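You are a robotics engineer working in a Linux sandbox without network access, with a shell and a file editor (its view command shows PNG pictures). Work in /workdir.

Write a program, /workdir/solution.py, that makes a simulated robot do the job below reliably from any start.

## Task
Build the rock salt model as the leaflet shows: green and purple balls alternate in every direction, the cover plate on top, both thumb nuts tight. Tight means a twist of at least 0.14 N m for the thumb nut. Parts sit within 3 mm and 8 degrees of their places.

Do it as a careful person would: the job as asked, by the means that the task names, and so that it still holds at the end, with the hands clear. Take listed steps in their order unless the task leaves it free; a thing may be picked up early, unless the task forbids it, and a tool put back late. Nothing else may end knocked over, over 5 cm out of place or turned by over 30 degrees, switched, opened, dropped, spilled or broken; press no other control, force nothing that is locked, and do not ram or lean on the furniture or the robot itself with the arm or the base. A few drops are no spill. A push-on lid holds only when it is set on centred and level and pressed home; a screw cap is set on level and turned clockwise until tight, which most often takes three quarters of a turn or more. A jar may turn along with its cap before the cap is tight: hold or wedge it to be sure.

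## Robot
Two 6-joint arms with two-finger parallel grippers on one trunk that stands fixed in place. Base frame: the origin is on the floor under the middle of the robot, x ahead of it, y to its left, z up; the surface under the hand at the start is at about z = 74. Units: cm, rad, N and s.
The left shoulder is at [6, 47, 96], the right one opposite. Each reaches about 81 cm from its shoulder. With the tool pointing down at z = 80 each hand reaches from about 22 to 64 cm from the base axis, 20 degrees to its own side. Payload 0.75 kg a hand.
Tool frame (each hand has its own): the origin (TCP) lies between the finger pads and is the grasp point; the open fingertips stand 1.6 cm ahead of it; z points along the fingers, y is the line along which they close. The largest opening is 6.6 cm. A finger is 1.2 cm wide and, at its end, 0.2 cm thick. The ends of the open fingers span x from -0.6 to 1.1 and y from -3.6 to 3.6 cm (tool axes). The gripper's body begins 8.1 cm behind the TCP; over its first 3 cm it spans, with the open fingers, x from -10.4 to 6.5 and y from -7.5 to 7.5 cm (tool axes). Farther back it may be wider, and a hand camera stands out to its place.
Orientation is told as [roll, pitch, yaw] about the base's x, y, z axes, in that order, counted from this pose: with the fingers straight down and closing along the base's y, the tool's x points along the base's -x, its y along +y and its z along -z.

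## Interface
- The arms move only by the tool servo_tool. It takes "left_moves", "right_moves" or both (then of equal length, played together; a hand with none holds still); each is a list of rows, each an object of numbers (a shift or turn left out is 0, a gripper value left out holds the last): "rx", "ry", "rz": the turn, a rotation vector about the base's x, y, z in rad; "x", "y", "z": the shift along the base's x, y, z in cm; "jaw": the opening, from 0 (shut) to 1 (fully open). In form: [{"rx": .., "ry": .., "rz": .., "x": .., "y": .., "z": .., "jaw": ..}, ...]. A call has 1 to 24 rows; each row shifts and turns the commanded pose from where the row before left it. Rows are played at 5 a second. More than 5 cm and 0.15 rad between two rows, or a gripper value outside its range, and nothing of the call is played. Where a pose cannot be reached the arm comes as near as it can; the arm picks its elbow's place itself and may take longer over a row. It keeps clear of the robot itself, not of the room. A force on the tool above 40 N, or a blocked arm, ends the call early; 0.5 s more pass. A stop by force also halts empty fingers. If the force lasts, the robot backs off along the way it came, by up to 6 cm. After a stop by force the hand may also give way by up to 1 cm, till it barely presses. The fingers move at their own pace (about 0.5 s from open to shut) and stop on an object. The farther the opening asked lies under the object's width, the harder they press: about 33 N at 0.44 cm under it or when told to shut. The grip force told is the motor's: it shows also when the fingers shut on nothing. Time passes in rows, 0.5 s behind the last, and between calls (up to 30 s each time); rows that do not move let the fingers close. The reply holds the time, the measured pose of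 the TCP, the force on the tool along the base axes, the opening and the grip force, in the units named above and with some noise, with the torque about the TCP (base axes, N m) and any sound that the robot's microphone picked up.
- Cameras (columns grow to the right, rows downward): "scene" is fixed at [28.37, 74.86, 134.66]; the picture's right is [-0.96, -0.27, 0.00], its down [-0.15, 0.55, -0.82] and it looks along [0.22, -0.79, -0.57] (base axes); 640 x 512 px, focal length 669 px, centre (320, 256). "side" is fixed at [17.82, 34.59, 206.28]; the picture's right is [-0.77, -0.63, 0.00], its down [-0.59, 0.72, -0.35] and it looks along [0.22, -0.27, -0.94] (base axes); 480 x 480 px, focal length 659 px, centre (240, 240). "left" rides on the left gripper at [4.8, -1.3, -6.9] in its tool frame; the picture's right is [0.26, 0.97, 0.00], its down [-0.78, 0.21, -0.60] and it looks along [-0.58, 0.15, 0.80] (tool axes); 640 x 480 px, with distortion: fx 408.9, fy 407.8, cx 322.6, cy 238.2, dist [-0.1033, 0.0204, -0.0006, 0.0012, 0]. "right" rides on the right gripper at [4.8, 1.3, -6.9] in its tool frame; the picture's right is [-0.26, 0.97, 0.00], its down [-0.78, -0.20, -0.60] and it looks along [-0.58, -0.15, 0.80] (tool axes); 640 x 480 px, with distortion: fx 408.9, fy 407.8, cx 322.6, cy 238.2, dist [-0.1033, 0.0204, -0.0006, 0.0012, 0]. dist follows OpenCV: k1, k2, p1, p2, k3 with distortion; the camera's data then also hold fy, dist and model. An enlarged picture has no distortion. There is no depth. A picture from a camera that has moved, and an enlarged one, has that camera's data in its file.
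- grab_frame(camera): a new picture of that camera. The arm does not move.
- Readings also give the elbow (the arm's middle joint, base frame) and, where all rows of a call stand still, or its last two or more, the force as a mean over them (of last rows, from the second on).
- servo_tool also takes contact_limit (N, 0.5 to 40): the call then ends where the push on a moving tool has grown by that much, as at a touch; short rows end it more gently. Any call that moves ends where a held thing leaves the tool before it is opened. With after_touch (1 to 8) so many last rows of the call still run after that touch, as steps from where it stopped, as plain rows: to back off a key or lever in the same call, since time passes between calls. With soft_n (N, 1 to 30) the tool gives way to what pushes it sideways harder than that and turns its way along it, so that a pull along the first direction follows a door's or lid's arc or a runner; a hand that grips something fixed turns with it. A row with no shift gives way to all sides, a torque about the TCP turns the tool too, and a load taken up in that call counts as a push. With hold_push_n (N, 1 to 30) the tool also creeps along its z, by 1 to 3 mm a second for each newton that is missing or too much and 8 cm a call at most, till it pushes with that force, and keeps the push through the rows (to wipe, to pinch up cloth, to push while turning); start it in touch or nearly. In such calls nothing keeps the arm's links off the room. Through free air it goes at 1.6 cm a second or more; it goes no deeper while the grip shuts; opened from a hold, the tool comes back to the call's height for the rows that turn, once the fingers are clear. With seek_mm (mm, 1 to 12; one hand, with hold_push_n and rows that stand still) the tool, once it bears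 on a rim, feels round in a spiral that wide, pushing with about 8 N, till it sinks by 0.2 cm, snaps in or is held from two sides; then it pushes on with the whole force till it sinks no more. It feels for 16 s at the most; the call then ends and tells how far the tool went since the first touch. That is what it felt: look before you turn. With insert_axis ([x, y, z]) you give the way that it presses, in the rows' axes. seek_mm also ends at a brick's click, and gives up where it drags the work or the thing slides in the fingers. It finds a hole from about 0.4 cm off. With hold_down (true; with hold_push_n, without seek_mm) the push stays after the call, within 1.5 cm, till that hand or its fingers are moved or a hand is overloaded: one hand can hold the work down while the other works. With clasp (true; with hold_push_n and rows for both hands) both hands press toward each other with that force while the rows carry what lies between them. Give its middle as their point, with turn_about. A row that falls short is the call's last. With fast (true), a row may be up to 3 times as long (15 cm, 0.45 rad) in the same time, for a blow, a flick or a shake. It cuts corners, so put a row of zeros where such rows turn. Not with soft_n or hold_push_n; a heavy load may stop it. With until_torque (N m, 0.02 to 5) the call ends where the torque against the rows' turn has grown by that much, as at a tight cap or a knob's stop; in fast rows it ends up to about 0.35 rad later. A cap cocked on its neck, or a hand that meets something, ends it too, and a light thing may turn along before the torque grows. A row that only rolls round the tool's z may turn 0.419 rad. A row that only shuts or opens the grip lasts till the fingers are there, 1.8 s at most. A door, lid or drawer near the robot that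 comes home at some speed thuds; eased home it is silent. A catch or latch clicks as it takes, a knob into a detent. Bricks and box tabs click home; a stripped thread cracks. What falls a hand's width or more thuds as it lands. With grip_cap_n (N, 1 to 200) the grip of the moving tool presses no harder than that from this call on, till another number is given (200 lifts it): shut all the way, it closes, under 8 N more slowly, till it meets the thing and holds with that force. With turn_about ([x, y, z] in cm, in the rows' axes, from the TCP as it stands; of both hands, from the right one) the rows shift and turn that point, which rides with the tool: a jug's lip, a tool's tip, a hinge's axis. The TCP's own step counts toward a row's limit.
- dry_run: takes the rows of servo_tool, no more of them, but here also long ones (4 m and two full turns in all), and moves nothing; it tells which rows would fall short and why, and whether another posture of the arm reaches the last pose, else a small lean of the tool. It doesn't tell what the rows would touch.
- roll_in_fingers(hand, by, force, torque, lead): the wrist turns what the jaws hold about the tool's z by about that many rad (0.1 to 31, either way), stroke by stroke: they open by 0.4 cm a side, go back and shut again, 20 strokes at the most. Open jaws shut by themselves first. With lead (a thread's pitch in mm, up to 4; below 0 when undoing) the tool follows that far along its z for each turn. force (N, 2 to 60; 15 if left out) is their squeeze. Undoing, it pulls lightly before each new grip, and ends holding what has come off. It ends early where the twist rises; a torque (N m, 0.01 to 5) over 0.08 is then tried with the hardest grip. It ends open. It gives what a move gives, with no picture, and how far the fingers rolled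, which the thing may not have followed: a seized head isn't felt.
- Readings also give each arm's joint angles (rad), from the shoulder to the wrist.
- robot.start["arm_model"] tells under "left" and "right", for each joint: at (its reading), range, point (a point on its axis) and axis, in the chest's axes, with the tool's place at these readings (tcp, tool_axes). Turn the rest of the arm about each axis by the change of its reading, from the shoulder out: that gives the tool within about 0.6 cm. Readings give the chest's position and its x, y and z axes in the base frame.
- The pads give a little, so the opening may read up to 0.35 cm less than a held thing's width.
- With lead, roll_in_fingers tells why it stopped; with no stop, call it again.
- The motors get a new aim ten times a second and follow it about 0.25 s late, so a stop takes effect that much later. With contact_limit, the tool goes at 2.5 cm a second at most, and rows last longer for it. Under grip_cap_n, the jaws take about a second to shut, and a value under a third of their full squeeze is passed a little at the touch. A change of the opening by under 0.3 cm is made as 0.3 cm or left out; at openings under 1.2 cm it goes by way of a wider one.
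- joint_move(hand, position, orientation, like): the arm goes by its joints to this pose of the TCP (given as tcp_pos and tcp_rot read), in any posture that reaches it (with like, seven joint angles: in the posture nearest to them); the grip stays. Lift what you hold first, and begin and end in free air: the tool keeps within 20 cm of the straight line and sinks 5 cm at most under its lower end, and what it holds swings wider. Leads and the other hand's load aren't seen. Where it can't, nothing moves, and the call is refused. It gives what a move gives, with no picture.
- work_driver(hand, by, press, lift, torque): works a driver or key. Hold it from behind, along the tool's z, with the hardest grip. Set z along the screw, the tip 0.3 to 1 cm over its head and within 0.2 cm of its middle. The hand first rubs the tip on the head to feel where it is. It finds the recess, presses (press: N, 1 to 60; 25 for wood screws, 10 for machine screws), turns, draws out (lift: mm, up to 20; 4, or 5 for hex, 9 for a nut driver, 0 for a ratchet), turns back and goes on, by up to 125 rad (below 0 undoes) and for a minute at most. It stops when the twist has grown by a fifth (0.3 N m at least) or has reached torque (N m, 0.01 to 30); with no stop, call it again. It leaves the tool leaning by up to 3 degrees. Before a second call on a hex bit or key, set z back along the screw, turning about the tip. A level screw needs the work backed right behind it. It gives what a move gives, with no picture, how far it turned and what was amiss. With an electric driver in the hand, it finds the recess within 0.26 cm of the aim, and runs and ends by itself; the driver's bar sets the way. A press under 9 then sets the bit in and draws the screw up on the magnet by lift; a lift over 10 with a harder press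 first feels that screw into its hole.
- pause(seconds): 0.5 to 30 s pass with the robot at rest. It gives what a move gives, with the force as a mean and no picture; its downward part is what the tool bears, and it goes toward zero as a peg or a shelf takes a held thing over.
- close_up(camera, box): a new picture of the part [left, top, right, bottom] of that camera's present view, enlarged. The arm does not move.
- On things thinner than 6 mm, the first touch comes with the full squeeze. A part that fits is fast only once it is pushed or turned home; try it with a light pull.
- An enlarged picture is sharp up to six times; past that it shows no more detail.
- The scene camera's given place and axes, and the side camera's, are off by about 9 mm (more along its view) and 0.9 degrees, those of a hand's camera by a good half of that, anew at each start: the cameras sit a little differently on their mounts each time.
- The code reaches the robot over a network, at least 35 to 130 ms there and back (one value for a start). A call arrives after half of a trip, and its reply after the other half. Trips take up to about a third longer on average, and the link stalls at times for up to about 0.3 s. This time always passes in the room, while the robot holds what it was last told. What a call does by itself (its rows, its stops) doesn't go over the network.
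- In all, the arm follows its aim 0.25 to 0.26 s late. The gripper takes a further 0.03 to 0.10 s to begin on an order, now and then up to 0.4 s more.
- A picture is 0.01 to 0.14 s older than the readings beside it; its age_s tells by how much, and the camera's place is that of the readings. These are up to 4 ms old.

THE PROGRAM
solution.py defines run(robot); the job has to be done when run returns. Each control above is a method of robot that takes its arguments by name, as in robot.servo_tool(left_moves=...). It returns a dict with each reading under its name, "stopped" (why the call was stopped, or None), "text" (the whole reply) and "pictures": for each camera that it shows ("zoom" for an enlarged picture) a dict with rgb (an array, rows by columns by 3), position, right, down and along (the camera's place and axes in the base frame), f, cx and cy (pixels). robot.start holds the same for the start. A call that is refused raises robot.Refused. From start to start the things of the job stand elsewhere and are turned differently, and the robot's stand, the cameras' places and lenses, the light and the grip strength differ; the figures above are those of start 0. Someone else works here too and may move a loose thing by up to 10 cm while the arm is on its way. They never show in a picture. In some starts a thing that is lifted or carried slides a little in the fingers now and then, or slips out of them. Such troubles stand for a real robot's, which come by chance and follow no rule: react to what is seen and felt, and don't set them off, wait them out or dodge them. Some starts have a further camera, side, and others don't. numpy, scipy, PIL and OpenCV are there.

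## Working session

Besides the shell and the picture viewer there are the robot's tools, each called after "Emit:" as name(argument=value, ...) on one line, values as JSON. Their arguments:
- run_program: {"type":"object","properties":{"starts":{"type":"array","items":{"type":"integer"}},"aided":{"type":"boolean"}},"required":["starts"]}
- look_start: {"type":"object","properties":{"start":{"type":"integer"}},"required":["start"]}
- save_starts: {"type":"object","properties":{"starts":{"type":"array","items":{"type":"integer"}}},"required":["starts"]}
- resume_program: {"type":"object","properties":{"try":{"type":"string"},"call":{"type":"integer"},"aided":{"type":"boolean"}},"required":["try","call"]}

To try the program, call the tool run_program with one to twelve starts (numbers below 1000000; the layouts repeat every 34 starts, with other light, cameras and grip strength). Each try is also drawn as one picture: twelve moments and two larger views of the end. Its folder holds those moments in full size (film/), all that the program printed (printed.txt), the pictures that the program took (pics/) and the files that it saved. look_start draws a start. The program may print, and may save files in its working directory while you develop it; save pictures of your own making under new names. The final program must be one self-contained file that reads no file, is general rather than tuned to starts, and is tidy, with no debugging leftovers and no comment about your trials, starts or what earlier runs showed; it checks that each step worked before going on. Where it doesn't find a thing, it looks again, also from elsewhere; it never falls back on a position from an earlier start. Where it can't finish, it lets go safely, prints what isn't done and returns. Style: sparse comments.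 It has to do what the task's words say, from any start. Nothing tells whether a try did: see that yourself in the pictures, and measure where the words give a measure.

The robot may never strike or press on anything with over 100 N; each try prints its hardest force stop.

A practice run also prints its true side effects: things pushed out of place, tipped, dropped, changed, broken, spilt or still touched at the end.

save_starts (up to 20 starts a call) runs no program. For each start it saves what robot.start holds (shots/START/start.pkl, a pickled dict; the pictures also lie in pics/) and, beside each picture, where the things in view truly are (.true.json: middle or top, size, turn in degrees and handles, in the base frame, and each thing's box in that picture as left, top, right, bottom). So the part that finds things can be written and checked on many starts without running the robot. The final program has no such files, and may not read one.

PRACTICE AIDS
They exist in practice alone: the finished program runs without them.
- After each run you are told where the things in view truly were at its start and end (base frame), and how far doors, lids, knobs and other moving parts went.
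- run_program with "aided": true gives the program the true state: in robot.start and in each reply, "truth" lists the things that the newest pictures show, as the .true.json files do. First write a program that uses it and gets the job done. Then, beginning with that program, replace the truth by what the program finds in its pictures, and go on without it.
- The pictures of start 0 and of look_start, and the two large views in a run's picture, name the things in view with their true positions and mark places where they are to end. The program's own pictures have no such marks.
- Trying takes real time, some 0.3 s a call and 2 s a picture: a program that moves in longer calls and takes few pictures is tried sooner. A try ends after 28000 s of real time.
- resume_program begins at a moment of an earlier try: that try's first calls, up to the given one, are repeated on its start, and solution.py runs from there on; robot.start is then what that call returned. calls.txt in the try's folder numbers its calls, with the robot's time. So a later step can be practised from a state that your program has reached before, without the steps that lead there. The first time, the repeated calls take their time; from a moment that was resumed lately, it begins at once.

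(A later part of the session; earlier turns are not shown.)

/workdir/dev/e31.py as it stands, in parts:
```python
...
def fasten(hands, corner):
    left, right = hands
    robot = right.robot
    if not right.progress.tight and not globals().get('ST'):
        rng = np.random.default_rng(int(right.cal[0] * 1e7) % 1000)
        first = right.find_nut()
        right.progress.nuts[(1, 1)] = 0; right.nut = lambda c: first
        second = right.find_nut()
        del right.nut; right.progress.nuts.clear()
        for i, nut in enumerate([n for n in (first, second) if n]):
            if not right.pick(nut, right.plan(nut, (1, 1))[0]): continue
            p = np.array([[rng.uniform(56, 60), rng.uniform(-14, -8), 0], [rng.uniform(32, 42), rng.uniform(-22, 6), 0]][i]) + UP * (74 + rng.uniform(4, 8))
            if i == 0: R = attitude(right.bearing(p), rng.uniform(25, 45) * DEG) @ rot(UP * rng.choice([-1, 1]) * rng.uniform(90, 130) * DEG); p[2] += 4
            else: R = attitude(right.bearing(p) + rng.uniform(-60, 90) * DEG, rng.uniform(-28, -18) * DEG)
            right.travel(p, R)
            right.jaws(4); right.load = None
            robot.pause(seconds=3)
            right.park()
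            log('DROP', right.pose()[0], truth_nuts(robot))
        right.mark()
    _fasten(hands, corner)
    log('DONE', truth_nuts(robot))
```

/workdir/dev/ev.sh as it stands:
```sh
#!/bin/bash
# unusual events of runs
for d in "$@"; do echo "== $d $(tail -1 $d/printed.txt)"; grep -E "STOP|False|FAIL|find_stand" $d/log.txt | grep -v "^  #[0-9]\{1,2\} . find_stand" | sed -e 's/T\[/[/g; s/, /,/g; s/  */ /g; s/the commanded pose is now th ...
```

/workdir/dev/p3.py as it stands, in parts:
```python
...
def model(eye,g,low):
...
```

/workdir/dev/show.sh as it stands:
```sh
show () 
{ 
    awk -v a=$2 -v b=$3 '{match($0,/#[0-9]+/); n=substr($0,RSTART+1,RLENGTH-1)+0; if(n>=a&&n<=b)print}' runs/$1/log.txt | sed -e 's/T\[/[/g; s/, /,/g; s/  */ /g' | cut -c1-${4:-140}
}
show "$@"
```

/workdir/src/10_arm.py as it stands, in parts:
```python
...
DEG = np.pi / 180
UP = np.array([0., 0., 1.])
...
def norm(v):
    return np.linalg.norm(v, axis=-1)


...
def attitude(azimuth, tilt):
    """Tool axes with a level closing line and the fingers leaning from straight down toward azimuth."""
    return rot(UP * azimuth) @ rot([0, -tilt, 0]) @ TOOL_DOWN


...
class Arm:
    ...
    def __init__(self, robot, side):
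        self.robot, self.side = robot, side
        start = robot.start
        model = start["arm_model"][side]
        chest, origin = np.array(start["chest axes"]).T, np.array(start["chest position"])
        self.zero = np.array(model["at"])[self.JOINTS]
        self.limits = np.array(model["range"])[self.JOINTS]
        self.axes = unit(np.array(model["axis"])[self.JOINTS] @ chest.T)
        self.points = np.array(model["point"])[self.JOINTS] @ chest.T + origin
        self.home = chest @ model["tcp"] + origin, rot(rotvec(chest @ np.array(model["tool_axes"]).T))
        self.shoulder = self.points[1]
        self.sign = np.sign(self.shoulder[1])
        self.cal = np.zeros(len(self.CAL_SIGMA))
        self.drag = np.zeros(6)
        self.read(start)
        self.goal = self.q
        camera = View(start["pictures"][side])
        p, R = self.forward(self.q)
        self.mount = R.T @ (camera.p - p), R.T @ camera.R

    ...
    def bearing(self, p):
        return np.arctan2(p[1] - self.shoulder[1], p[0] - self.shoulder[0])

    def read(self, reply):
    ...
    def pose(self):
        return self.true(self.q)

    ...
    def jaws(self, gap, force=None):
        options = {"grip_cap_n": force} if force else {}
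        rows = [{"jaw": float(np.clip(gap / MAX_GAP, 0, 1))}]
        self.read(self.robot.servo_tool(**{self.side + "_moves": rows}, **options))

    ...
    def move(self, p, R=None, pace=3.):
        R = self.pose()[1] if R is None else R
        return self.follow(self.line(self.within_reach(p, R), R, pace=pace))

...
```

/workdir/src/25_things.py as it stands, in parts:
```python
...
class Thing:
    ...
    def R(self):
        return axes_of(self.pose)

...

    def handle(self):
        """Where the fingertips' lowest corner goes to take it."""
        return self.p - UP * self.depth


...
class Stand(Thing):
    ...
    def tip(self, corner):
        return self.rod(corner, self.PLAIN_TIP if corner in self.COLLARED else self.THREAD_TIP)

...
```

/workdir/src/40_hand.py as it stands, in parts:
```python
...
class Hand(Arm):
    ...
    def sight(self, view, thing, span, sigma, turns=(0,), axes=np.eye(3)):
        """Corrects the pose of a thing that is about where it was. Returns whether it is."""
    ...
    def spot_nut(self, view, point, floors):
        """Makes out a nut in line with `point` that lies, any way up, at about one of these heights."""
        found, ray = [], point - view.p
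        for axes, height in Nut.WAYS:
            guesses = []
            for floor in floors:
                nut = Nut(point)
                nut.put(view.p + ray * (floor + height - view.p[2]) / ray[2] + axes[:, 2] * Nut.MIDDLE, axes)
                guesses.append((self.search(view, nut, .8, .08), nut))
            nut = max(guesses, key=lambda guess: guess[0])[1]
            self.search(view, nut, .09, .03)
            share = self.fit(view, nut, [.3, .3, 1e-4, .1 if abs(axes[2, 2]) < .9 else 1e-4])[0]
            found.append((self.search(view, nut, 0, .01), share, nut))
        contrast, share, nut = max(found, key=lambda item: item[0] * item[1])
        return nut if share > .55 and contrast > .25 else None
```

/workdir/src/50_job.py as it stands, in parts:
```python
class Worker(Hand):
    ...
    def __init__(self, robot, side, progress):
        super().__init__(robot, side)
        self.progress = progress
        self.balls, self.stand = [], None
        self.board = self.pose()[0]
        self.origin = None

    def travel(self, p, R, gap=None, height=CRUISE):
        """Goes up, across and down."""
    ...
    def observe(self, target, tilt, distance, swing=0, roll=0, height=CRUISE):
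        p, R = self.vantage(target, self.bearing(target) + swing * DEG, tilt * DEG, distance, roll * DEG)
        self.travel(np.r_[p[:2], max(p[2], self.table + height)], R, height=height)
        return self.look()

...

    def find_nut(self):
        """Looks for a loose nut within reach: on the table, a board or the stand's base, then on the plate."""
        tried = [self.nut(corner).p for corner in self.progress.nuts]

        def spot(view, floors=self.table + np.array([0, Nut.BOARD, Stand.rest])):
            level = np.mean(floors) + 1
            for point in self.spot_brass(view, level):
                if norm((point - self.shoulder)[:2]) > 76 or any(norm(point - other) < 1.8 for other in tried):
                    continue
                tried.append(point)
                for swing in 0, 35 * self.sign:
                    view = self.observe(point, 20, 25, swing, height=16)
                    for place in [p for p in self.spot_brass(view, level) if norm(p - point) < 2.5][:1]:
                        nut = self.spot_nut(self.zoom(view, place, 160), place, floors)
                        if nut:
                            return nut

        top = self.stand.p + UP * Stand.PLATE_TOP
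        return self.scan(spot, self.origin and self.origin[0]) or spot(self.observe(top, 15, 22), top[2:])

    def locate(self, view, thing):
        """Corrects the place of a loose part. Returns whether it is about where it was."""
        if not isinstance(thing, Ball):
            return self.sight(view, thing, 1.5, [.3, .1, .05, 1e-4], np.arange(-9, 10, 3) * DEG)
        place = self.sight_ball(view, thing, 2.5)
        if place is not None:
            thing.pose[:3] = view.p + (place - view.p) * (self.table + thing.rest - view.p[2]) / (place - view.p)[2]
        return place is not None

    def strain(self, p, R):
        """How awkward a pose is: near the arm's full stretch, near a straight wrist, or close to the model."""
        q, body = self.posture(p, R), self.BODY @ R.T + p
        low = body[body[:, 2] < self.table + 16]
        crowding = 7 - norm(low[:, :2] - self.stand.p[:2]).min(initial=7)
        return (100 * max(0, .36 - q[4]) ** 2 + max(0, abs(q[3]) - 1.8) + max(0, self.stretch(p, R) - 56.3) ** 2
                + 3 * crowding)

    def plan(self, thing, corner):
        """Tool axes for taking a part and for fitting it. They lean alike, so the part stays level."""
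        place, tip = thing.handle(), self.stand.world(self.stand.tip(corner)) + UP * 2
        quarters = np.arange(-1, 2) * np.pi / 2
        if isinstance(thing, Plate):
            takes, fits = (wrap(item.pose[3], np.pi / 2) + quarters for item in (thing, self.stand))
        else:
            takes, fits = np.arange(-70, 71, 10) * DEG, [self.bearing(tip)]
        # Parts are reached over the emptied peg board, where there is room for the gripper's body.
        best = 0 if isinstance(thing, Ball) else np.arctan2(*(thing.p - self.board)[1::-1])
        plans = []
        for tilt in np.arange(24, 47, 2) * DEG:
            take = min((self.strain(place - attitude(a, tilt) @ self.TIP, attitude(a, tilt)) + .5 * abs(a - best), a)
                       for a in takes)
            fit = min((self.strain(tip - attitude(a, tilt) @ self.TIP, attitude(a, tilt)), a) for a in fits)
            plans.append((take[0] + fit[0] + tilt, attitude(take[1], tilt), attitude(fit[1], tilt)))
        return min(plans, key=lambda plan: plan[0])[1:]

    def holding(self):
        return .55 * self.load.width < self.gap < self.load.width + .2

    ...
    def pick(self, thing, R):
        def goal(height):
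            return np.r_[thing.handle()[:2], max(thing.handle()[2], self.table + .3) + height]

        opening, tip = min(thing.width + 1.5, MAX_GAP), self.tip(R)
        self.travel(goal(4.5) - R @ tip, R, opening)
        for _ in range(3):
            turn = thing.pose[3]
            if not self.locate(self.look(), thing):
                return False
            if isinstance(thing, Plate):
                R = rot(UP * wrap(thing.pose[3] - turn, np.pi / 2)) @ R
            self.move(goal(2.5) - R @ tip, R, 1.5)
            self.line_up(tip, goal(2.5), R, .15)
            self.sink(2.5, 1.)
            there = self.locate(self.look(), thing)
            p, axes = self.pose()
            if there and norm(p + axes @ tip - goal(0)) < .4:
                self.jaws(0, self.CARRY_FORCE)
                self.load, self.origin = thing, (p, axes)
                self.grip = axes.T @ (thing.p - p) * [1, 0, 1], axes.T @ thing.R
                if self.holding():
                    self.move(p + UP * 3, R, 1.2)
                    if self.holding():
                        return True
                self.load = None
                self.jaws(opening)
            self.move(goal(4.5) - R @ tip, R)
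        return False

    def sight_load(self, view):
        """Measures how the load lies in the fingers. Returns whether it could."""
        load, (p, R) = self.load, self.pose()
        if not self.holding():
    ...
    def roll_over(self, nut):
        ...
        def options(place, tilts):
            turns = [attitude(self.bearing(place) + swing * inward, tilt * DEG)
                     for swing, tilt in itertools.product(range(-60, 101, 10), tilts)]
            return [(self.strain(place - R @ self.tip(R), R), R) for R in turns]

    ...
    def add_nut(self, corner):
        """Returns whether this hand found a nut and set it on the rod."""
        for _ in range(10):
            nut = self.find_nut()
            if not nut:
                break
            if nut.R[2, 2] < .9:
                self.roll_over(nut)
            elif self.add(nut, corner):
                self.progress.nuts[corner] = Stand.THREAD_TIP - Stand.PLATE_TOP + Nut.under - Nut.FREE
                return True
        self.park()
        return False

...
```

```bash
cd /workdir; python3 - <<'E'
s=open('src/50_job.py').read()
def rep(a,b):
    global s
    assert s.count(a)==1,(s.count(a),a)
    s=s.replace(a,b)
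rep("""        self.origin = None

""","""        self.origin, self.failed_takes = None, []

""")
rep("""    def find_nut(self):
""","""    def find_nut(self, swings):
""")
rep("""                for swing in 0, 35 * self.sign:
                    view = self.observe(point, 20, 25, swing, height=16)""","""                for swing in swings:
                    view = self.observe(point, 20, 25, swing * self.sign, height=16)""")
rep("""            return self.sight(view, thing, 1.5, [.3, .1, .05, 1e-4], np.arange(-9, 10, 3) * DEG)
""","""            return self.sight(view, thing, 1.5, [.3, .1, .05, thing.wobble()], np.arange(-9, 10, 3) * DEG)
""")
rep("""    def plan(self, thing, corner):""","""    def reluctance(self, place, R):
        \"\"\"How awkward it is to take something this way. A way that has just failed counts as awkward.\"\"\"
        failures = sum(abs(R[:, 1] @ other[:, 1]) > .92 for other in self.failed_takes)
        return self.strain(place - R @ self.tip(R), R) + 2 * failures

    def plan(self, thing, corner):""")
rep("np.arange(-70, 71, 10) * DEG, [self.bearing(tip)]","np.arange(-100, 101, 10) * DEG, [self.bearing(tip)]")
rep("""            take = min((self.strain(place - attitude(a, tilt) @ self.TIP, attitude(a, tilt)) + .5 * abs(a - best), a)
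                       for a in takes)
""","""            take = min((self.reluctance(place, attitude(a, tilt)) + .5 * abs(a - best), a) for a in takes)
""")
rep("""        self.travel(goal(4.5) - R @ tip, R, opening)
""","""        back = 3 * R[:, 2] * [1, 1, 0]
        self.travel(goal(4.5) - back - R @ tip, R, opening)
""")
rep("""            if there and norm(p + axes @ tip - goal(0)) < .4:
""","""            miss = p + axes @ tip - goal(0)
            if there and norm(miss) < .4:
""")
rep("""                    if self.holding():
                        return True
                self.load = None
                self.jaws(opening)
            self.move(goal(4.5) - R @ tip, R)
        return False
""","""                    if self.holding():
                        self.failed_takes = []
                        return True
                self.load = None
                self.jaws(opening)
            self.move(self.pose()[0] + UP * 2.5, R)
            self.move(goal(4.5) - back - R @ tip, R)
            if miss[2] > .7:
                break
        self.failed_takes.append(R)
        return False
""")
rep("return [(self.strain(place - R @ self.tip(R), R), R) for R in turns]","return [(self.reluctance(place, R), R) for R in turns]")
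rep("""        for _ in range(10):
            nut = self.find_nut()
""","""        for attempt in range(10):
            nut = self.find_nut(np.roll([0, 35, -25], -attempt))
""")
open('src/50_job.py','w').write(s)
s=open('src/25_things.py').read()
rep('''    def handle(self):
        """Where''','''    def wobble(self):
        """How unsure its lean is at rest."""
        return 1e-4 if abs(self.R[2, 2]) > .9 else .1

    def handle(self):
        """Where''')
open('src/25_things.py','w').write(s)
s=open('src/40_hand.py').read()
rep("[.3, .3, 1e-4, .1 if abs(axes[2, 2]) < .9 else 1e-4]","[.3, .3, 1e-4, nut.wobble()]")
open('src/40_hand.py','w').write(s)
s=open('src/10_arm.py').read()
rep("""        self.limits = np.array(model["range"])[self.JOINTS]
""","")
open('src/10_arm.py','w').write(s)
E
sed -i 's/right.find_nut()/right.find_nut([0, 35])/' dev/e31.py
./build.sh dev/hook.py dev/full.py
```

```text
built 1666 lines
```

Emit:
run_program(starts=[400,401,402,403,404,405,406,407,408,409,410,411], aided=true)

```text
start 400: the program ran to its end; ended at 1792 s after 1065 calls; force stops 0; side effects: none; picture: runs/051_start400/film.png
truly, at the start (base frame, cm): sodium ball middle [53.5, -17.2, 76.3], turned -63.0 degrees; sodium ball middle [50.8, -25.3, 76.3], turned -63.0 degrees; chloride ball middle [56.3, -22.5, 77.2], turned -63.0 degrees; chloride ball middle [50.7, -11.8, 77.2], turned -63.0 degrees; sodium ball middle [45.2, -14.7, 76.3], turned -63.0 degrees; sodium ball middle [55.6, 17.1, 76.3], turned -120.0 degrees; chloride ball middle [48.0, -20.0, 77.2], turned -63.0 degrees; chloride ball middle [58.6, 22.3, 77.2], turned -120.0 degrees; sodium ball middle [50.2, 20.1, 76.3], turned -120.0 degrees; sodium ball middle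 [53.2, 25.3, 76.3], turned -120.0 degrees; chloride ball middle [61.6, 27.5, 77.2], turned -120.0 degrees; chloride ball middle [56.2, 30.5, 77.2], turned -120.0 degrees; cover plate middle [66.0, -19.0, 76.0], turned -90.0 degrees; thumb nut middle [66.0, -12.6, 75.5], turned 90.0 degrees; thumb nut middle [66.0, -25.4, 75.5], turned 90.0 degrees; peg board middle [50.7, -18.6, 75.1], turned -63.0 degrees
truly, at the end (base frame, cm): sodium ball middle [53.2, -0.7, 83.9], turned -34.0 degrees; sodium ball middle [53.2, -0.6, 77.8], turned -8.0 degrees; chloride ball middle [53.2, -0.7, 80.8], turned -18.0 degrees; chloride ball middle [49.8, -0.7, 83.9], turned -26.0 degrees; sodium ball middle [49.9, -0.6, 80.9], turned -15.0 degrees; sodium ball middle [49.9, 2.7, 83.9], turned -166.0 degrees; chloride ball middle [49.9, -0.6, 77.8], turned -15.0 degrees; chloride ball middle [49.8, 2.7, 80.8], turned -166.0 degrees; sodium ball middle [49.8, 2.7, 77.8], turned -162.0 degrees; sodium ball middle [53.2, 2.6, 80.9], turned -163.0 degrees; chloride ball middle [53.2, 2.7, 83.9], turned -164.0 degrees; chloride ball middle [53.2, 2.7, 77.8], turned -163.0 degrees; cover plate middle [51.5, 1.0, 86.3], turned 0.0 degrees; thumb nut middle [53.2, 2.7, 87.4], turned 82.0 degrees; thumb nut middle [49.9, -0.7, 87.4], turned 87.0 degrees; peg board middle [50.2, -19.2, 75.1], turned -62.0 degrees
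The rock salt model is built.

start 401: the program ran to its end; ended at 1689 s after 1024 calls; force stops 0; side effects: none; picture: runs/051_start401/film.png
truly, at the start (base frame, cm): sodium ball middle [46.0, -22.2, 76.3], turned -117.0 degrees; sodium ball middle [37.7, -24.6, 76.3], turned -117.0 degrees; chloride ball middle [43.2, -27.5, 77.2], turned -117.0 degrees; chloride ball middle [48.8, -16.9, 77.2], turned -117.0 degrees; sodium ball middle [43.3, -14.0, 76.3], turned -117.0 degrees; sodium ball middle [47.5, 16.7, 76.3], turned -85.0 degrees; chloride ball middle [40.5, -19.3, 77.2], turned -117.0 degrees; chloride ball middle [47.0, 22.7, 77.2], turned -85.0 degrees; sodium ball middle [41.3, 16.2, 76.3], turned -85.0 degrees; sodium ball middle [40.9, 22.2, 76.3], turned -85.0 degrees; chloride ball middle [46.5, 28.6, 77.2], turned -85.0 degrees; chloride ball middle [40.4, 28.1, 77.2], turned -85.0 degrees; cover plate middle [63.4, -19.4, 76.0], turned -97.0 degrees; thumb nut middle [64.1, -13.0, 75.5], turned 83.0 degrees; thumb nut middle [62.7, -25.7, 75.5], turned 83.0 degrees; wash bottle middle [47.5, -40.0, 78.2], turned -99.0 degrees
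truly, at the end (base frame, cm): sodium ball middle [50.7, 0.1, 80.9], turned -60.0 degrees; sodium ball middle [54.0, 0.6, 77.8], turned -62.0 degrees; chloride ball middle [50.6, 0.1, 77.8], turned -53.0 degrees; chloride ball middle [50.6, 0.0, 83.9], turned -62.0 degrees; sodium ball middle [53.9, 0.6, 83.9], turned -64.0 degrees; sodium ball middle [50.2, 3.4, 83.9], turned -130.0 degrees; chloride ball middle [53.9, 0.6, 80.8], turned -65.0 degrees; chloride ball middle [53.5, 3.9, 83.9], turned -120.0 degrees; sodium ball middle [53.5, 3.8, 80.9], turned -120.0 degrees; sodium ball middle [50.2, 3.4, 77.8], turned -121.0 degrees; chloride ball middle [50.2, 3.3, 80.8], turned -132.0 degrees; chloride ball middle [53.5, 3.9, 77.8], turned -119.0 degrees; cover plate middle [52.0, 2.0, 86.3], turned 8.0 degrees; thumb nut middle [53.5, 3.9, 87.4], turned 46.0 degrees; thumb nut middle [50.7, 0.1, 87.4], turned 99.0 degrees; peg board middle [42.8, -21.1, 75.1], turned -117.0 degrees
The rock salt model is built.

start 402: the program ran to its end; ended at 1768 s after 1039 calls; force stops 0; side effects: none; picture: runs/051_start402/film.png
truly, at the start (base frame, cm): sodium ball middle [54.4, -24.7, 76.3], turned -103.0 degrees; sodium ball middle [47.0, -29.2, 76.3], turned -103.0 degrees; chloride ball middle [53.1, -30.6, 77.2], turned -103.0 degrees; chloride ball middle [55.8, -18.9, 77.2], turned -103.0 degrees; sodium ball middle [49.8, -17.5, 76.3], turned -103.0 degrees; sodium ball middle [61.2, 16.4, 76.3], turned -97.0 degrees; chloride ball middle [48.4, -23.3, 77.2], turned -103.0 degrees; chloride ball middle [62.0, 22.4, 77.2], turned -97.0 degrees; sodium ball middle [55.1, 17.2, 76.3], turned -97.0 degrees; sodium ball middle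 [55.8, 23.1, 76.3], turned -97.0 degrees; chloride ball middle [62.7, 28.3, 77.2], turned -97.0 degrees; chloride ball middle [56.6, 29.1, 77.2], turned -97.0 degrees; cover plate middle [64.9, -20.3, 76.0], turned -94.0 degrees; thumb nut middle [65.3, -13.9, 75.5], turned 86.0 degrees; thumb nut middle [64.4, -26.7, 75.5], turned 86.0 degrees; wash bottle middle [47.5, -40.0, 78.2], turned -99.0 degrees
truly, at the end (base frame, cm): sodium ball middle [53.4, -0.3, 83.9], turned -55.0 degrees; sodium ball middle [53.4, -0.4, 77.8], turned -39.0 degrees; chloride ball middle [53.5, -0.3, 80.8], turned -45.0 degrees; chloride ball middle [50.1, -0.5, 83.9], turned -53.0 degrees; sodium ball middle [50.1, -0.5, 80.9], turned -53.0 degrees; sodium ball middle [49.9, 2.8, 83.9], turned -140.0 degrees; chloride ball middle [50.0, -0.5, 77.8], turned -53.0 degrees; chloride ball middle [53.3, 3.0, 83.9], turned -140.0 degrees; sodium ball middle [53.4, 3.0, 80.9], turned -123.0 degrees; sodium ball middle [50.0, 2.8, 77.8], turned -140.0 degrees; chloride ball middle [49.9, 2.8, 80.8], turned -140.0 degrees; chloride ball middle [53.2, 3.0, 77.8], turned -139.0 degrees; cover plate middle [51.7, 1.3, 86.3], turned 2.0 degrees; thumb nut middle [53.3, 3.0, 87.4], turned 48.0 degrees; thumb nut middle [50.1, -0.5, 87.4], turned 25.0 degrees; peg board middle [51.1, -24.2, 75.1], turned -102.0 degrees
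The rock salt model is built.

start 403: the program ran to its end; ended at 1791 s after 1064 calls; force stops 0; side effects: none; picture: runs/051_start403/film.png
truly, at the start (base frame, cm): sodium ball middle [45.0, -20.3, 76.3], turned -67.0 degrees; sodium ball middle [41.7, -28.3, 76.3], turned -67.0 degrees; chloride ball middle [47.4, -25.8, 77.2], turned -67.0 degrees; chloride ball middle [42.6, -14.8, 77.2], turned -67.0 degrees; sodium ball middle [36.9, -17.3, 76.3], turned -67.0 degrees; sodium ball middle [47.2, 19.0, 76.3], turned -64.0 degrees; chloride ball middle [39.3, -22.8, 77.2], turned -67.0 degrees; chloride ball middle [44.5, 24.3, 77.2], turned -64.0 degrees; sodium ball middle [41.6, 16.2, 76.3], turned -64.0 degrees; sodium ball middle [39.0, 21.6, 76.3], turned -64.0 degrees; chloride ball middle [41.9, 29.7, 77.2], turned -64.0 degrees; chloride ball middle [36.3, 27.0, 77.2], turned -64.0 degrees; cover plate middle [61.5, -24.5, 76.0], turned -109.0 degrees; thumb nut middle [63.6, -18.5, 75.5], turned 71.0 degrees; thumb nut middle [59.4, -30.6, 75.5], turned 71.0 degrees; peg board middle [42.2, -21.6, 75.1], turned -67.0 degrees
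truly, at the end (base frame, cm): sodium ball middle [53.5, -0.4, 83.9], turned -31.0 degrees; sodium ball middle [53.5, -0.4, 77.8], turned -20.0 degrees; chloride ball middle [53.5, -0.4, 80.8], turned -20.0 degrees; chloride ball middle [50.1, -0.5, 83.9], turned -18.0 degrees; sodium ball middle [50.2, -0.6, 80.9], turned -18.0 degrees; sodium ball middle [50.1, 2.9, 83.9], turned -107.0 degrees; chloride ball middle [50.1, -0.6, 77.8], turned -18.0 degrees; chloride ball middle [53.3, 3.0, 83.9], turned -105.0 degrees; sodium ball middle [53.3, 3.0, 80.9], turned -102.0 degrees; sodium ball middle [50.1, 2.8, 77.8], turned -111.0 degrees; chloride ball middle [50.1, 2.8, 80.8], turned -114.0 degrees; chloride ball middle [53.4, 2.9, 77.8], turned -105.0 degrees; cover plate middle [51.7, 1.3, 86.3], turned 2.0 degrees; thumb nut middle [53.4, 3.0, 87.4], turned 46.0 degrees; thumb nut middle [50.2, -0.5, 87.4], turned 37.0 degrees; peg board middle [42.1, -21.6, 75.1], turned -67.0 degrees
The rock salt model is built.

start 404: the program ran to its end; ended at 1811 s after 1064 calls; force stops 0; side effects: none; picture: runs/051_start404/film.png
truly, at the start (base frame, cm): sodium ball middle [43.5, -17.9, 76.3], turned -73.0 degrees; sodium ball middle [39.3, -25.4, 76.3], turned -73.0 degrees; chloride ball middle [45.2, -23.6, 77.2], turned -73.0 degrees; chloride ball middle [41.7, -12.2, 77.2], turned -73.0 degrees; sodium ball middle [35.8, -14.0, 76.3], turned -73.0 degrees; sodium ball middle [56.3, 15.1, 76.3], turned -111.0 degrees; chloride ball middle [37.5, -19.7, 77.2], turned -73.0 degrees; chloride ball middle [58.4, 20.7, 77.2], turned -111.0 degrees; sodium ball middle [50.5, 17.3, 76.3], turned -111.0 degrees; sodium ball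 middle [52.6, 22.9, 76.3], turned -111.0 degrees; chloride ball middle [60.6, 26.3, 77.2], turned -111.0 degrees; chloride ball middle [54.8, 28.5, 77.2], turned -111.0 degrees; cover plate middle [62.2, -18.3, 76.0], turned -89.0 degrees; thumb nut middle [62.1, -11.9, 75.5], turned 91.0 degrees; thumb nut middle [62.2, -24.7, 75.5], turned 91.0 degrees; wash bottle middle [47.5, -40.0, 78.2], turned -99.0 degrees
truly, at the end (base frame, cm): sodium ball middle [53.3, -0.7, 83.9], turned -28.0 degrees; sodium ball middle [53.3, -0.7, 77.8], turned -39.0 degrees; chloride ball middle [53.3, -0.6, 80.8], turned -21.0 degrees; chloride ball middle [50.0, -0.7, 83.9], turned -30.0 degrees; sodium ball middle [49.9, -0.7, 80.9], turned -28.0 degrees; sodium ball middle [49.9, 2.7, 83.9], turned -152.0 degrees; chloride ball middle [50.0, -0.7, 77.8], turned -29.0 degrees; chloride ball middle [53.3, 2.6, 83.9], turned -154.0 degrees; sodium ball middle [53.3, 2.6, 80.9], turned -153.0 degrees; sodium ball middle [50.0, 2.7, 77.8], turned -158.0 degrees; chloride ball middle [50.0, 2.7, 80.8], turned -157.0 degrees; chloride ball middle [53.3, 2.7, 77.8], turned -153.0 degrees; cover plate middle [51.6, 1.0, 86.3], turned -1.0 degrees; thumb nut middle [53.3, 2.7, 87.4], turned 48.0 degrees; thumb nut middle [50.0, -0.7, 87.4], turned 81.0 degrees; peg board middle [54.9, 22.0, 75.1], turned -110.0 degrees
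The rock salt model is built.

start 405: the program ran to its end; ended at 1704 s after 1060 calls; force stops 0; side effects: none; picture: runs/051_start405/film.png
truly, at the start (base frame, cm): sodium ball middle [48.4, -20.2, 76.3], turned -106.0 degrees; sodium ball middle [40.8, -24.3, 76.3], turned -106.0 degrees; chloride ball middle [46.7, -26.0, 77.2], turned -106.0 degrees; chloride ball middle [50.1, -14.5, 77.2], turned -106.0 degrees; sodium ball middle [44.1, -12.8, 76.3], turned -106.0 degrees; sodium ball middle [38.6, 13.9, 76.3], turned -125.0 degrees; chloride ball middle [42.4, -18.5, 77.2], turned -106.0 degrees; chloride ball middle [42.0, 18.8, 77.2], turned -125.0 degrees; sodium ball middle [33.5, 17.4, 76.3], turned -125.0 degrees; sodium ball middle [36.9, 22.4, 76.3], turned -125.0 degrees; chloride ball middle [45.4, 23.8, 77.2], turned -125.0 degrees; chloride ball middle [40.4, 27.3, 77.2], turned -125.0 degrees; cover plate middle [65.2, -17.3, 76.0], turned -94.0 degrees; thumb nut middle [65.6, -10.9, 75.5], turned 86.0 degrees; thumb nut middle [64.7, -23.7, 75.5], turned 86.0 degrees; peg board middle [45.4, -19.4, 75.1], turned -106.0 degrees
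truly, at the end (base frame, cm): sodium ball middle [50.0, -0.8, 80.9], turned -61.0 degrees; sodium ball middle [53.4, -0.8, 77.8], turned -61.0 degrees; chloride ball middle [50.0, -0.7, 77.8], turned -61.0 degrees; chloride ball middle [50.0, -0.8, 83.9], turned -61.0 degrees; sodium ball middle [53.4, -0.8, 83.9], turned -67.0 degrees; sodium ball middle [50.1, 2.6, 83.9], turned -170.0 degrees; chloride ball middle [53.3, -0.8, 80.8], turned -68.0 degrees; chloride ball middle [50.1, 2.6, 80.8], turned -170.0 degrees; sodium ball middle [53.4, 2.6, 80.9], turned -167.0 degrees; sodium ball middle [50.0, 2.6, 77.8], turned -173.0 degrees; chloride ball middle [53.4, 2.5, 83.9], turned -169.0 degrees; chloride ball middle [53.4, 2.6, 77.8], turned -167.0 degrees; cover plate middle [51.6, 0.9, 86.3], turned -1.0 degrees; thumb nut middle [50.0, -0.8, 87.4], turned 24.0 degrees; thumb nut middle [53.4, 2.5, 87.4], turned 79.0 degrees; peg board middle [45.4, -19.7, 75.1], turned -106.0 degrees
The rock salt model is built.

start 406: the program ran to its end; ended at 1752 s after 1058 calls; force stops 0; side effects: none; picture: runs/051_start406/film.png
truly, at the start (base frame, cm): sodium ball middle [51.5, -16.6, 76.3], turned -93.0 degrees; sodium ball middle [45.0, -22.3, 76.3], turned -93.0 degrees; chloride ball middle [51.2, -22.6, 77.2], turned -93.0 degrees; chloride ball middle [51.7, -10.6, 77.2], turned -93.0 degrees; sodium ball middle [45.6, -10.3, 76.3], turned -93.0 degrees; sodium ball middle [52.3, 14.2, 76.3], turned -125.0 degrees; chloride ball middle [45.3, -16.3, 77.2], turned -93.0 degrees; chloride ball middle [55.7, 19.2, 77.2], turned -125.0 degrees; sodium ball middle [47.2, 17.8, 76.3], turned -125.0 degrees; sodium ball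 middle [50.6, 22.7, 76.3], turned -125.0 degrees; chloride ball middle [59.2, 24.1, 77.2], turned -125.0 degrees; chloride ball middle [54.1, 27.6, 77.2], turned -125.0 degrees; cover plate middle [66.0, -20.7, 76.0], turned -69.0 degrees; thumb nut middle [63.6, -14.7, 75.5], turned 111.0 degrees; thumb nut middle [68.3, -26.7, 75.5], turned 111.0 degrees; wash bottle middle [47.5, -40.0, 78.2], turned -99.0 degrees
truly, at the end (base frame, cm): sodium ball middle [53.5, -0.4, 83.9], turned -47.0 degrees; sodium ball middle [53.5, -0.3, 77.8], turned -46.0 degrees; chloride ball middle [53.5, -0.4, 80.8], turned -47.0 degrees; chloride ball middle [50.2, -0.5, 83.9], turned -64.0 degrees; sodium ball middle [50.2, -0.5, 80.9], turned -53.0 degrees; sodium ball middle [50.1, 2.8, 83.9], turned -146.0 degrees; chloride ball middle [50.1, -0.5, 77.8], turned -45.0 degrees; chloride ball middle [50.1, 2.8, 80.8], turned -167.0 degrees; sodium ball middle [50.0, 2.8, 77.8], turned -166.0 degrees; sodium ball middle [53.3, 3.0, 80.9], turned -167.0 degrees; chloride ball middle [53.4, 3.0, 83.9], turned -166.0 degrees; chloride ball middle [53.4, 2.9, 77.8], turned -167.0 degrees; cover plate middle [51.8, 1.3, 86.3], turned 2.0 degrees; thumb nut middle [53.4, 3.0, 87.4], turned 94.0 degrees; thumb nut middle [50.2, -0.5, 87.4], turned 93.0 degrees; peg board middle [47.9, -17.0, 75.1], turned -92.0 degrees
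The rock salt model is built.

start 407: the program ran to its end; ended at 404 s after 277 calls; force stops 0; side effects: none; picture: runs/051_start407/film.png
truly, at the start (base frame, cm): sodium ball middle [56.0, -22.1, 76.3], turned -77.0 degrees; sodium ball middle [51.4, -29.3, 76.3], turned -77.0 degrees; chloride ball middle [57.4, -27.9, 77.2], turned -77.0 degrees; chloride ball middle [54.7, -16.2, 77.2], turned -77.0 degrees; sodium ball middle [48.6, -17.6, 76.3], turned -77.0 degrees; sodium ball middle [52.0, 16.0, 76.3], turned -112.0 degrees; chloride ball middle [50.0, -23.5, 77.2], turned -77.0 degrees; chloride ball middle [54.2, 21.6, 77.2], turned -112.0 degrees; sodium ball middle [46.3, 18.3, 76.3], turned -112.0 degrees; sodium ball middle [48.5, 23.9, 76.3], turned -112.0 degrees; chloride ball middle [56.4, 27.2, 77.2], turned -112.0 degrees; chloride ball middle [50.7, 29.4, 77.2], turned -112.0 degrees; cover plate middle [67.1, -21.1, 76.0], turned -99.0 degrees; thumb nut middle [68.1, -14.8, 75.5], turned 81.0 degrees; thumb nut middle [66.2, -27.4, 75.5], turned 81.0 degrees; wash bottle middle [47.5, -40.0, 78.2], turned -99.0 degrees
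truly, at the end (base frame, cm): sodium ball middle [55.9, -22.2, 76.3], turned -78.0 degrees; sodium ball middle [53.2, -0.6, 77.8], turned -24.0 degrees; chloride ball middle [57.2, -28.0, 77.2], turned -77.0 degrees; chloride ball middle [54.5, -16.3, 77.2], turned -77.0 degrees; sodium ball middle [48.4, -17.8, 76.3], turned -77.0 degrees; sodium ball middle [52.0, 16.1, 76.3], turned -111.0 degrees; chloride ball middle [51.5, -21.7, 77.2], turned -72.0 degrees; chloride ball middle [54.1, 21.7, 77.2], turned -111.0 degrees; sodium ball middle [46.2, 18.4, 76.3], turned -111.0 degrees; sodium ball middle [49.8, 2.7, 77.8], turned -156.0 degrees; chloride ball middle [56.3, 27.3, 77.2], turned -111.0 degrees; chloride ball middle [53.2, 2.7, 77.8], turned -164.0 degrees; cover plate middle [67.1, -21.1, 76.0], turned -99.0 degrees; thumb nut middle [68.1, -14.8, 75.5], turned 81.0 degrees; thumb nut middle [66.2, -27.4, 75.5], turned 81.0 degrees; peg board middle [51.2, 22.9, 75.1], turned -111.0 degrees
Not done: 9 balls not on their rods, 1 cover plate not on top, 2 thumb nuts not tight. Reason: a green ball isn't on its rod.

start 408: the program ran to its end; ended at 1689 s after 1050 calls; force stops 0; side effects: none; picture: runs/051_start408/film.png
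truly, at the start (base frame, cm): sodium ball middle [49.5, -15.9, 76.3], turned -92.0 degrees; sodium ball middle [43.2, -21.7, 76.3], turned -92.0 degrees; chloride ball middle [49.4, -21.9, 77.2], turned -92.0 degrees; chloride ball middle [49.7, -9.9, 77.2], turned -92.0 degrees; sodium ball middle [43.5, -9.7, 76.3], turned -92.0 degrees; sodium ball middle [49.5, 18.6, 76.3], turned -108.0 degrees; chloride ball middle [43.3, -15.7, 77.2], turned -92.0 degrees; chloride ball middle [51.4, 24.3, 77.2], turned -108.0 degrees; sodium ball middle [43.6, 20.5, 76.3], turned -108.0 degrees; sodium ball middle [45.5, 26.3, 76.3], turned -108.0 degrees; chloride ball middle [53.2, 30.1, 77.2], turned -108.0 degrees; chloride ball middle [47.3, 32.0, 77.2], turned -108.0 degrees; cover plate middle [65.2, -24.9, 76.0], turned -72.0 degrees; thumb nut middle [63.3, -18.9, 75.5], turned 108.0 degrees; thumb nut middle [67.2, -31.0, 75.5], turned 108.0 degrees; wash bottle middle [47.5, -40.0, 78.2], turned -99.0 degrees
truly, at the end (base frame, cm): sodium ball middle [53.3, -0.5, 83.9], turned -46.0 degrees; sodium ball middle [53.3, -0.4, 77.8], turned -44.0 degrees; chloride ball middle [53.3, -0.5, 80.8], turned -45.0 degrees; chloride ball middle [50.0, -0.6, 83.9], turned -53.0 degrees; sodium ball middle [49.9, -0.5, 80.9], turned -43.0 degrees; sodium ball middle [49.9, 2.8, 83.9], turned -155.0 degrees; chloride ball middle [50.0, -0.5, 77.8], turned -44.0 degrees; chloride ball middle [53.2, 2.9, 83.9], turned -151.0 degrees; sodium ball middle [53.3, 3.0, 80.9], turned -151.0 degrees; sodium ball middle [49.9, 2.8, 77.8], turned -158.0 degrees; chloride ball middle [49.9, 2.8, 80.8], turned -155.0 degrees; chloride ball middle [53.2, 2.9, 77.8], turned -159.0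 degrees; cover plate middle [51.6, 1.2, 86.3], turned 1.0 degrees; thumb nut middle [53.2, 2.9, 87.4], turned 114.0 degrees; thumb nut middle [50.0, -0.5, 87.4], turned 106.0 degrees; peg board middle [45.9, -16.4, 75.1], turned -91.0 degrees
The rock salt model is built.

start 409: the program ran to its end; ended at 1878 s after 1110 calls; force stops 0; side effects: none; picture: runs/051_start409/film.png
truly, at the start (base frame, cm): sodium ball middle [56.1, -21.9, 76.3], turned -99.0 degrees; sodium ball middle [49.1, -26.8, 76.3], turned -99.0 degrees; chloride ball middle [55.2, -27.8, 77.2], turned -99.0 degrees; chloride ball middle [57.1, -15.9, 77.2], turned -99.0 degrees; sodium ball middle [51.0, -14.9, 76.3], turned -99.0 degrees; sodium ball middle [46.6, 17.4, 76.3], turned -121.0 degrees; chloride ball middle [50.0, -20.9, 77.2], turned -99.0 degrees; chloride ball middle [49.7, 22.5, 77.2], turned -121.0 degrees; sodium ball middle [41.3, 20.6, 76.3], turned -121.0 degrees; sodium ball middle [44.4, 25.7, 76.3], turned -121.0 degrees; chloride ball middle [52.8, 27.6, 77.2], turned -121.0 degrees; chloride ball middle [47.6, 30.9, 77.2], turned -121.0 degrees; cover plate middle [67.4, -18.9, 76.0], turned -95.0 degrees; thumb nut middle [68.0, -12.5, 75.5], turned 85.0 degrees; thumb nut middle [66.8, -25.2, 75.5], turned 85.0 degrees; wash bottle middle [47.5, -40.0, 78.2], turned -99.0 degrees
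truly, at the end (base frame, cm): sodium ball middle [53.3, -0.6, 83.9], turned 26.0 degrees; sodium ball middle [53.3, -0.5, 77.8], turned -48.0 degrees; chloride ball middle [53.3, -0.6, 80.8], turned -47.0 degrees; chloride ball middle [49.9, -0.6, 83.9], turned -53.0 degrees; sodium ball middle [50.0, -0.6, 80.9], turned -54.0 degrees; sodium ball middle [50.0, 2.8, 83.9], turned -165.0 degrees; chloride ball middle [49.9, -0.6, 77.8], turned -53.0 degrees; chloride ball middle [50.0, 2.8, 80.8], turned -164.0 degrees; sodium ball middle [53.4, 2.8, 80.9], turned -137.0 degrees; sodium ball middle [50.0, 2.8, 77.8], turned -164.0 degrees; chloride ball middle [53.3, 2.7, 83.9], turned -164.0 degrees; chloride ball middle [53.3, 2.7, 77.8], turned -174.0 degrees; cover plate middle [51.7, 1.1, 86.3], turned 0.0 degrees; thumb nut middle [53.3, 2.8, 87.4], turned 34.0 degrees; thumb nut middle [49.9, -0.6, 87.4], turned 79.0 degrees; peg board middle [52.6, -21.8, 75.1], turned -99.0 degrees
The rock salt model is built.

start 410: the program ran to its end; ended at 1774 s after 1056 calls; force stops 0; side effects: none; picture: runs/051_start410/film.png
truly, at the start (base frame, cm): sodium ball middle [52.9, -20.7, 76.3], turned -75.0 degrees; sodium ball middle [48.4, -28.1, 76.3], turned -75.0 degrees; chloride ball middle [54.4, -26.5, 77.2], turned -75.0 degrees; chloride ball middle [51.3, -14.9, 77.2], turned -75.0 degrees; sodium ball middle [45.3, -16.6, 76.3], turned -75.0 degrees; sodium ball middle [51.9, 13.9, 76.3], turned -81.0 degrees; chloride ball middle [46.9, -22.3, 77.2], turned -75.0 degrees; chloride ball middle [51.1, 19.9, 77.2], turned -81.0 degrees; sodium ball middle [45.8, 13.0, 76.3], turned -81.0 degrees; sodium ball middle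 [44.9, 18.9, 76.3], turned -81.0 degrees; chloride ball middle [50.2, 25.8, 77.2], turned -81.0 degrees; chloride ball middle [44.0, 24.9, 77.2], turned -81.0 degrees; cover plate middle [64.8, -23.7, 76.0], turned -87.0 degrees; thumb nut middle [64.4, -17.3, 75.5], turned 93.0 degrees; thumb nut middle [65.2, -30.1, 75.5], turned 93.0 degrees; peg board middle [49.9, -21.5, 75.1], turned -75.0 degrees
truly, at the end (base frame, cm): sodium ball middle [53.4, -0.5, 83.9], turned -31.0 degrees; sodium ball middle [53.4, -0.5, 77.8], turned 0.0 degrees; chloride ball middle [53.5, -0.5, 80.8], turned -30.0 degrees; chloride ball middle [50.1, -0.5, 83.9], turned -28.0 degrees; sodium ball middle [50.1, -0.5, 80.9], turned -31.0 degrees; sodium ball middle [50.0, 2.8, 83.9], turned -105.0 degrees; chloride ball middle [50.1, -0.6, 77.8], turned -33.0 degrees; chloride ball middle [53.3, 2.9, 83.9], turned -123.0 degrees; sodium ball middle [53.4, 2.9, 80.9], turned -124.0 degrees; sodium ball middle [50.0, 2.8, 77.8], turned -124.0 degrees; chloride ball middle [50.0, 2.8, 80.8], turned -125.0 degrees; chloride ball middle [53.4, 2.9, 77.8], turned -123.0 degrees; cover plate middle [51.7, 1.2, 86.3], turned 1.0 degrees; thumb nut middle [53.4, 2.9, 87.4], turned 63.0 degrees; thumb nut middle [50.1, -0.5, 87.4], turned 90.0 degrees; peg board middle [49.5, -21.9, 75.1], turned -75.0 degrees
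The rock salt model is built.

start 411: the program ran to its end; ended at 1752 s after 1068 calls; force stops 0; side effects: none; picture: runs/051_start411/film.png
truly, at the start (base frame, cm): sodium ball middle [52.6, -19.6, 76.3], turned -64.0 degrees; sodium ball middle [49.6, -27.7, 76.3], turned -64.0 degrees; chloride ball middle [55.2, -25.0, 77.2], turned -64.0 degrees; chloride ball middle [50.0, -14.2, 77.2], turned -64.0 degrees; sodium ball middle [44.4, -16.9, 76.3], turned -64.0 degrees; sodium ball middle [52.7, 16.6, 76.3], turned -67.0 degrees; chloride ball middle [47.0, -22.3, 77.2], turned -64.0 degrees; chloride ball middle [50.4, 22.1, 77.2], turned -67.0 degrees; sodium ball middle [47.0, 14.2, 76.3], turned -67.0 degrees; sodium ball middle [44.7, 19.7, 76.3], turned -67.0 degrees; chloride ball middle [48.0, 27.6, 77.2], turned -67.0 degrees; chloride ball middle [42.3, 25.2, 77.2], turned -67.0 degrees; cover plate middle [65.2, -17.9, 76.0], turned -97.0 degrees; thumb nut middle [65.9, -11.5, 75.5], turned 83.0 degrees; thumb nut middle [64.4, -24.3, 75.5], turned 83.0 degrees; wash bottle middle [47.5, -40.0, 78.2], turned -99.0 degrees
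truly, at the end (base frame, cm): sodium ball middle [53.3, -0.6, 83.9], turned -23.0 degrees; sodium ball middle [53.3, -0.6, 77.8], turned -15.0 degrees; chloride ball middle [53.2, -0.6, 80.8], turned -17.0 degrees; chloride ball middle [49.9, -0.6, 83.9], turned -19.0 degrees; sodium ball middle [49.9, -0.6, 80.9], turned -20.0 degrees; sodium ball middle [49.9, 2.7, 83.9], turned -113.0 degrees; chloride ball middle [49.9, -0.7, 77.8], turned -18.0 degrees; chloride ball middle [53.2, 2.7, 83.9], turned -110.0 degrees; sodium ball middle [53.2, 2.7, 80.9], turned -109.0 degrees; sodium ball middle [49.9, 2.7, 77.8], turned -111.0 degrees; chloride ball middle [49.9, 2.7, 80.8], turned -112.0 degrees; chloride ball middle [53.3, 2.7, 77.8], turned -109.0 degrees; cover plate middle [51.5, 1.1, 86.3], turned 0.0 degrees; thumb nut middle [53.2, 2.7, 87.4], turned -9.0 degrees; thumb nut middle [49.9, -0.6, 87.4], turned 82.0 degrees; peg board middle [49.7, -21.7, 75.1], turned -64.0 degrees
The rock salt model is built.
```

```bash
cd /workdir; dev/show.sh 051_start407 120 215 125 | head -70; N=4 dev/ev.sh runs/051_start4{00,01,02,03,04,05,06,08,09,10,11}
```

```text
 #120 l sight_load True grip [0.01 0.01 0.55] lean [-0.16 0.12] q 0.91 gap 3.89 at [ 1.65 1.6 14.72] [53.1,2.6,90.3] y-164 t1
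 #120 l sight_stand True q 0.79 [51.77 1.35 75.71 0. ]
 #122 l sight_load True grip [0.02 0. 0.54] lean [-0.22 -0.08] q 0.79 gap 3.89 at [ 1.58 1.67 13.09] [53.1,2.7,88.7] y-164 t0
 #125 l thread True
 #127 l sight_stand True q 0.85 [51.76 1.32 75.68 0.01]
 #127 l confirm True
#128 CHECK r add_ball ('green',(-1,-1))
 #128 r plan green (-1,-1) [ 50.65 -23.14 77.14] (0,27) (46,27)
 #130 r locate True [ 50.73 -23.19 77.16] [50.0,-23.5,77.2] y-77 t0
 #135 r locate True [ 50.76 -23.18 77.16] [50.0,-23.5,77.2] y-77 t0
 #137 STOP stopped in row 5 (right hand): the held thing left the tool; the commanded pose is now the measured one
 #141 r locate False [ 50.76 -23.18 77.16] [52.5,-22.2,77.2] y-77 t23
 #141 r pick False (0,27) gap 5.62
#141 r scan 
 #143 r plan green (-1,-1) [ 53.36 -21.79 76.78] (0,27) (46,27)
 #145 r locate True [ 53.15 -21.87 77.16] [52.5,-22.2,77.2] y-77 t23
 #150 r locate True [ 53.33 -21.85 77.16] [52.5,-22.2,77.2] y-77 t23
 #152 r pick True (0,27) gap 3.89
 #154 r sight_load True grip [0.1 0.01 0.47] lean [0.36 1.21] q 0.83 gap 3.89 at [-1.73 -1.62 14.97] [49.8,-0.6,90.6] y-30 t2
 #154 r sight_stand True q 0.84 [51.94 1.37 75.71 0. ]
 #158 r sight_load True grip [0.1 0.01 0.47] lean [0.39 0.08] q 0.84 gap 3.89 at [-1.86 -1.67 14.79] [49.7,-0.6,90.4] y-31 t2
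 #158 r sight_stand True q 0.86 [51.93 1.35 75.73 0. ]
 #160 r sight_load True grip [0.05 0.01 0.43] lean [ 1.45 -0.95] q 0.86 gap 3.89 at [-1.59 -1.33 14.11] [49.9,-0.3,89.8] y-30
 #164 r sight_load True grip [0.05 0.01 0.43] lean [ 0.19 -0.11] q 0.86 gap 3.89 at [-1.85 -1.66 14.59] [49.7,-0.7,90.2] y-29
 #164 r sight_stand True q 0.82 [51.9 1.36 75.76 -0. ]
 #166 r sight_load True grip [0.03 0.01 0.41] lean [ 1.36 -1.14] q 0.82 gap 3.89 at [-1.52 -1.38 14.07] [49.9,-0.4,89.8] y-29
 #167 r thread False
#167 r set_down (array([ 53.02,-21.82, 77.71]),'(0,28)')
#173 r scan 
 #175 r plan green (-1,-1) [ 53.44 -21.54 76.82] (0,27) (46,27)
 #177 r locate True [ 53.35 -21.58 77.16] [52.5,-22.0,77.2] y-74 t42
 #182 r locate True [ 53.43 -21.61 77.16] [52.5,-22.0,77.2] y-74 t42
 #184 r pick True (0,27) gap 3.89
 #186 r sight_load True grip [0.07 0.02 0.41] lean [1.09 1.02] q 0.82 gap 3.89 at [-1.34 -1.49 15.27] [50.1,-0.5,90.9] y-27 t
 #186 r sight_stand True q 0.88 [51.92 1.36 75.76 0. ]
 #191 r sight_load True grip [0.07 0.02 0.41] lean [0.21 0.06] q 0.88 gap 3.89 at [-1.82 -1.67 14.49] [49.6,-0.7,90.2] y-27 t
 #191 r sight_stand True q 0.79 [51.94 1.34 75.75 0. ]
 #193 r sight_load True grip [0.02 0.02 0.37] lean [ 1.37 -1.06] q 0.79 gap 3.89 at [-1.58 -1.37 14.09] [49.9,-0.4,89.8] y-26
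 #197 r sight_load True grip [0.02 0.02 0.36] lean [ 0.1 -0.1] q 0.79 gap 3.89 at [-1.8 -1.66 14.58] [49.7,-0.7,90.3] y-26 t5
 #197 r sight_stand True q 0.84 [51.94 1.34 75.72 0. ]
 #199 r sight_load True grip [-0.06 0.03 0.16] lean [ 1.17 -1.1 ] q 0.84 gap 3.85 at [-1.62 -1.36 14.1 ] [49.9,-0.4,89.8] y-2
 #200 r thread False
#200 r set_down (array([ 53.12,-21.59, 77.62]),'(0,27)')
#207 r scan 
 #209 r plan green (-1,-1) [ 53.23 -21.97 76.76] (0,27) (46,27)
 #211 r locate True [ 53.06 -22.02 77.16] [52.3,-22.4,77.2] y-73 t62
== runs/051_start400 The rock salt model is built.
== runs/051_start401 The rock salt model is built.
 #709 r sight_stand False q 0.31 [50.59 1.25 75.9 0.01]
 #713 r find_stand [51.36 2.27 75.81 0.16]
== runs/051_start402 The rock salt model is built.
== runs/051_start403 The rock salt model is built.
== runs/051_start404 The rock salt model is built.
== runs/051_start405 The rock salt model is built.
 #418 STOP stopped in row 6 (right hand): the held thing left the tool; 
 #419 r sight_load False grip [-0.09 0. 0.81] lean [-0.02 0.16] q 0.88 gap 0.00 at [ 14.55 -11.88 13.85] [66.1,-12.2,75.
 #419 r thread False
== runs/051_start406 The rock salt model is built.
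== runs/051_start408 The rock salt model is built.
== runs/051_start409 The rock salt model is built.
== runs/051_start410 The rock salt model is built.
 #102 r pick False (0,36) gap 3.89
== runs/051_start411 The rock salt model is built.
 #414 r locate False [ 67.02 -13.12 76.39] [65.2,-14.5,75.5] y92 t0
 #414 r pick False (29,42) gap 3.59
```

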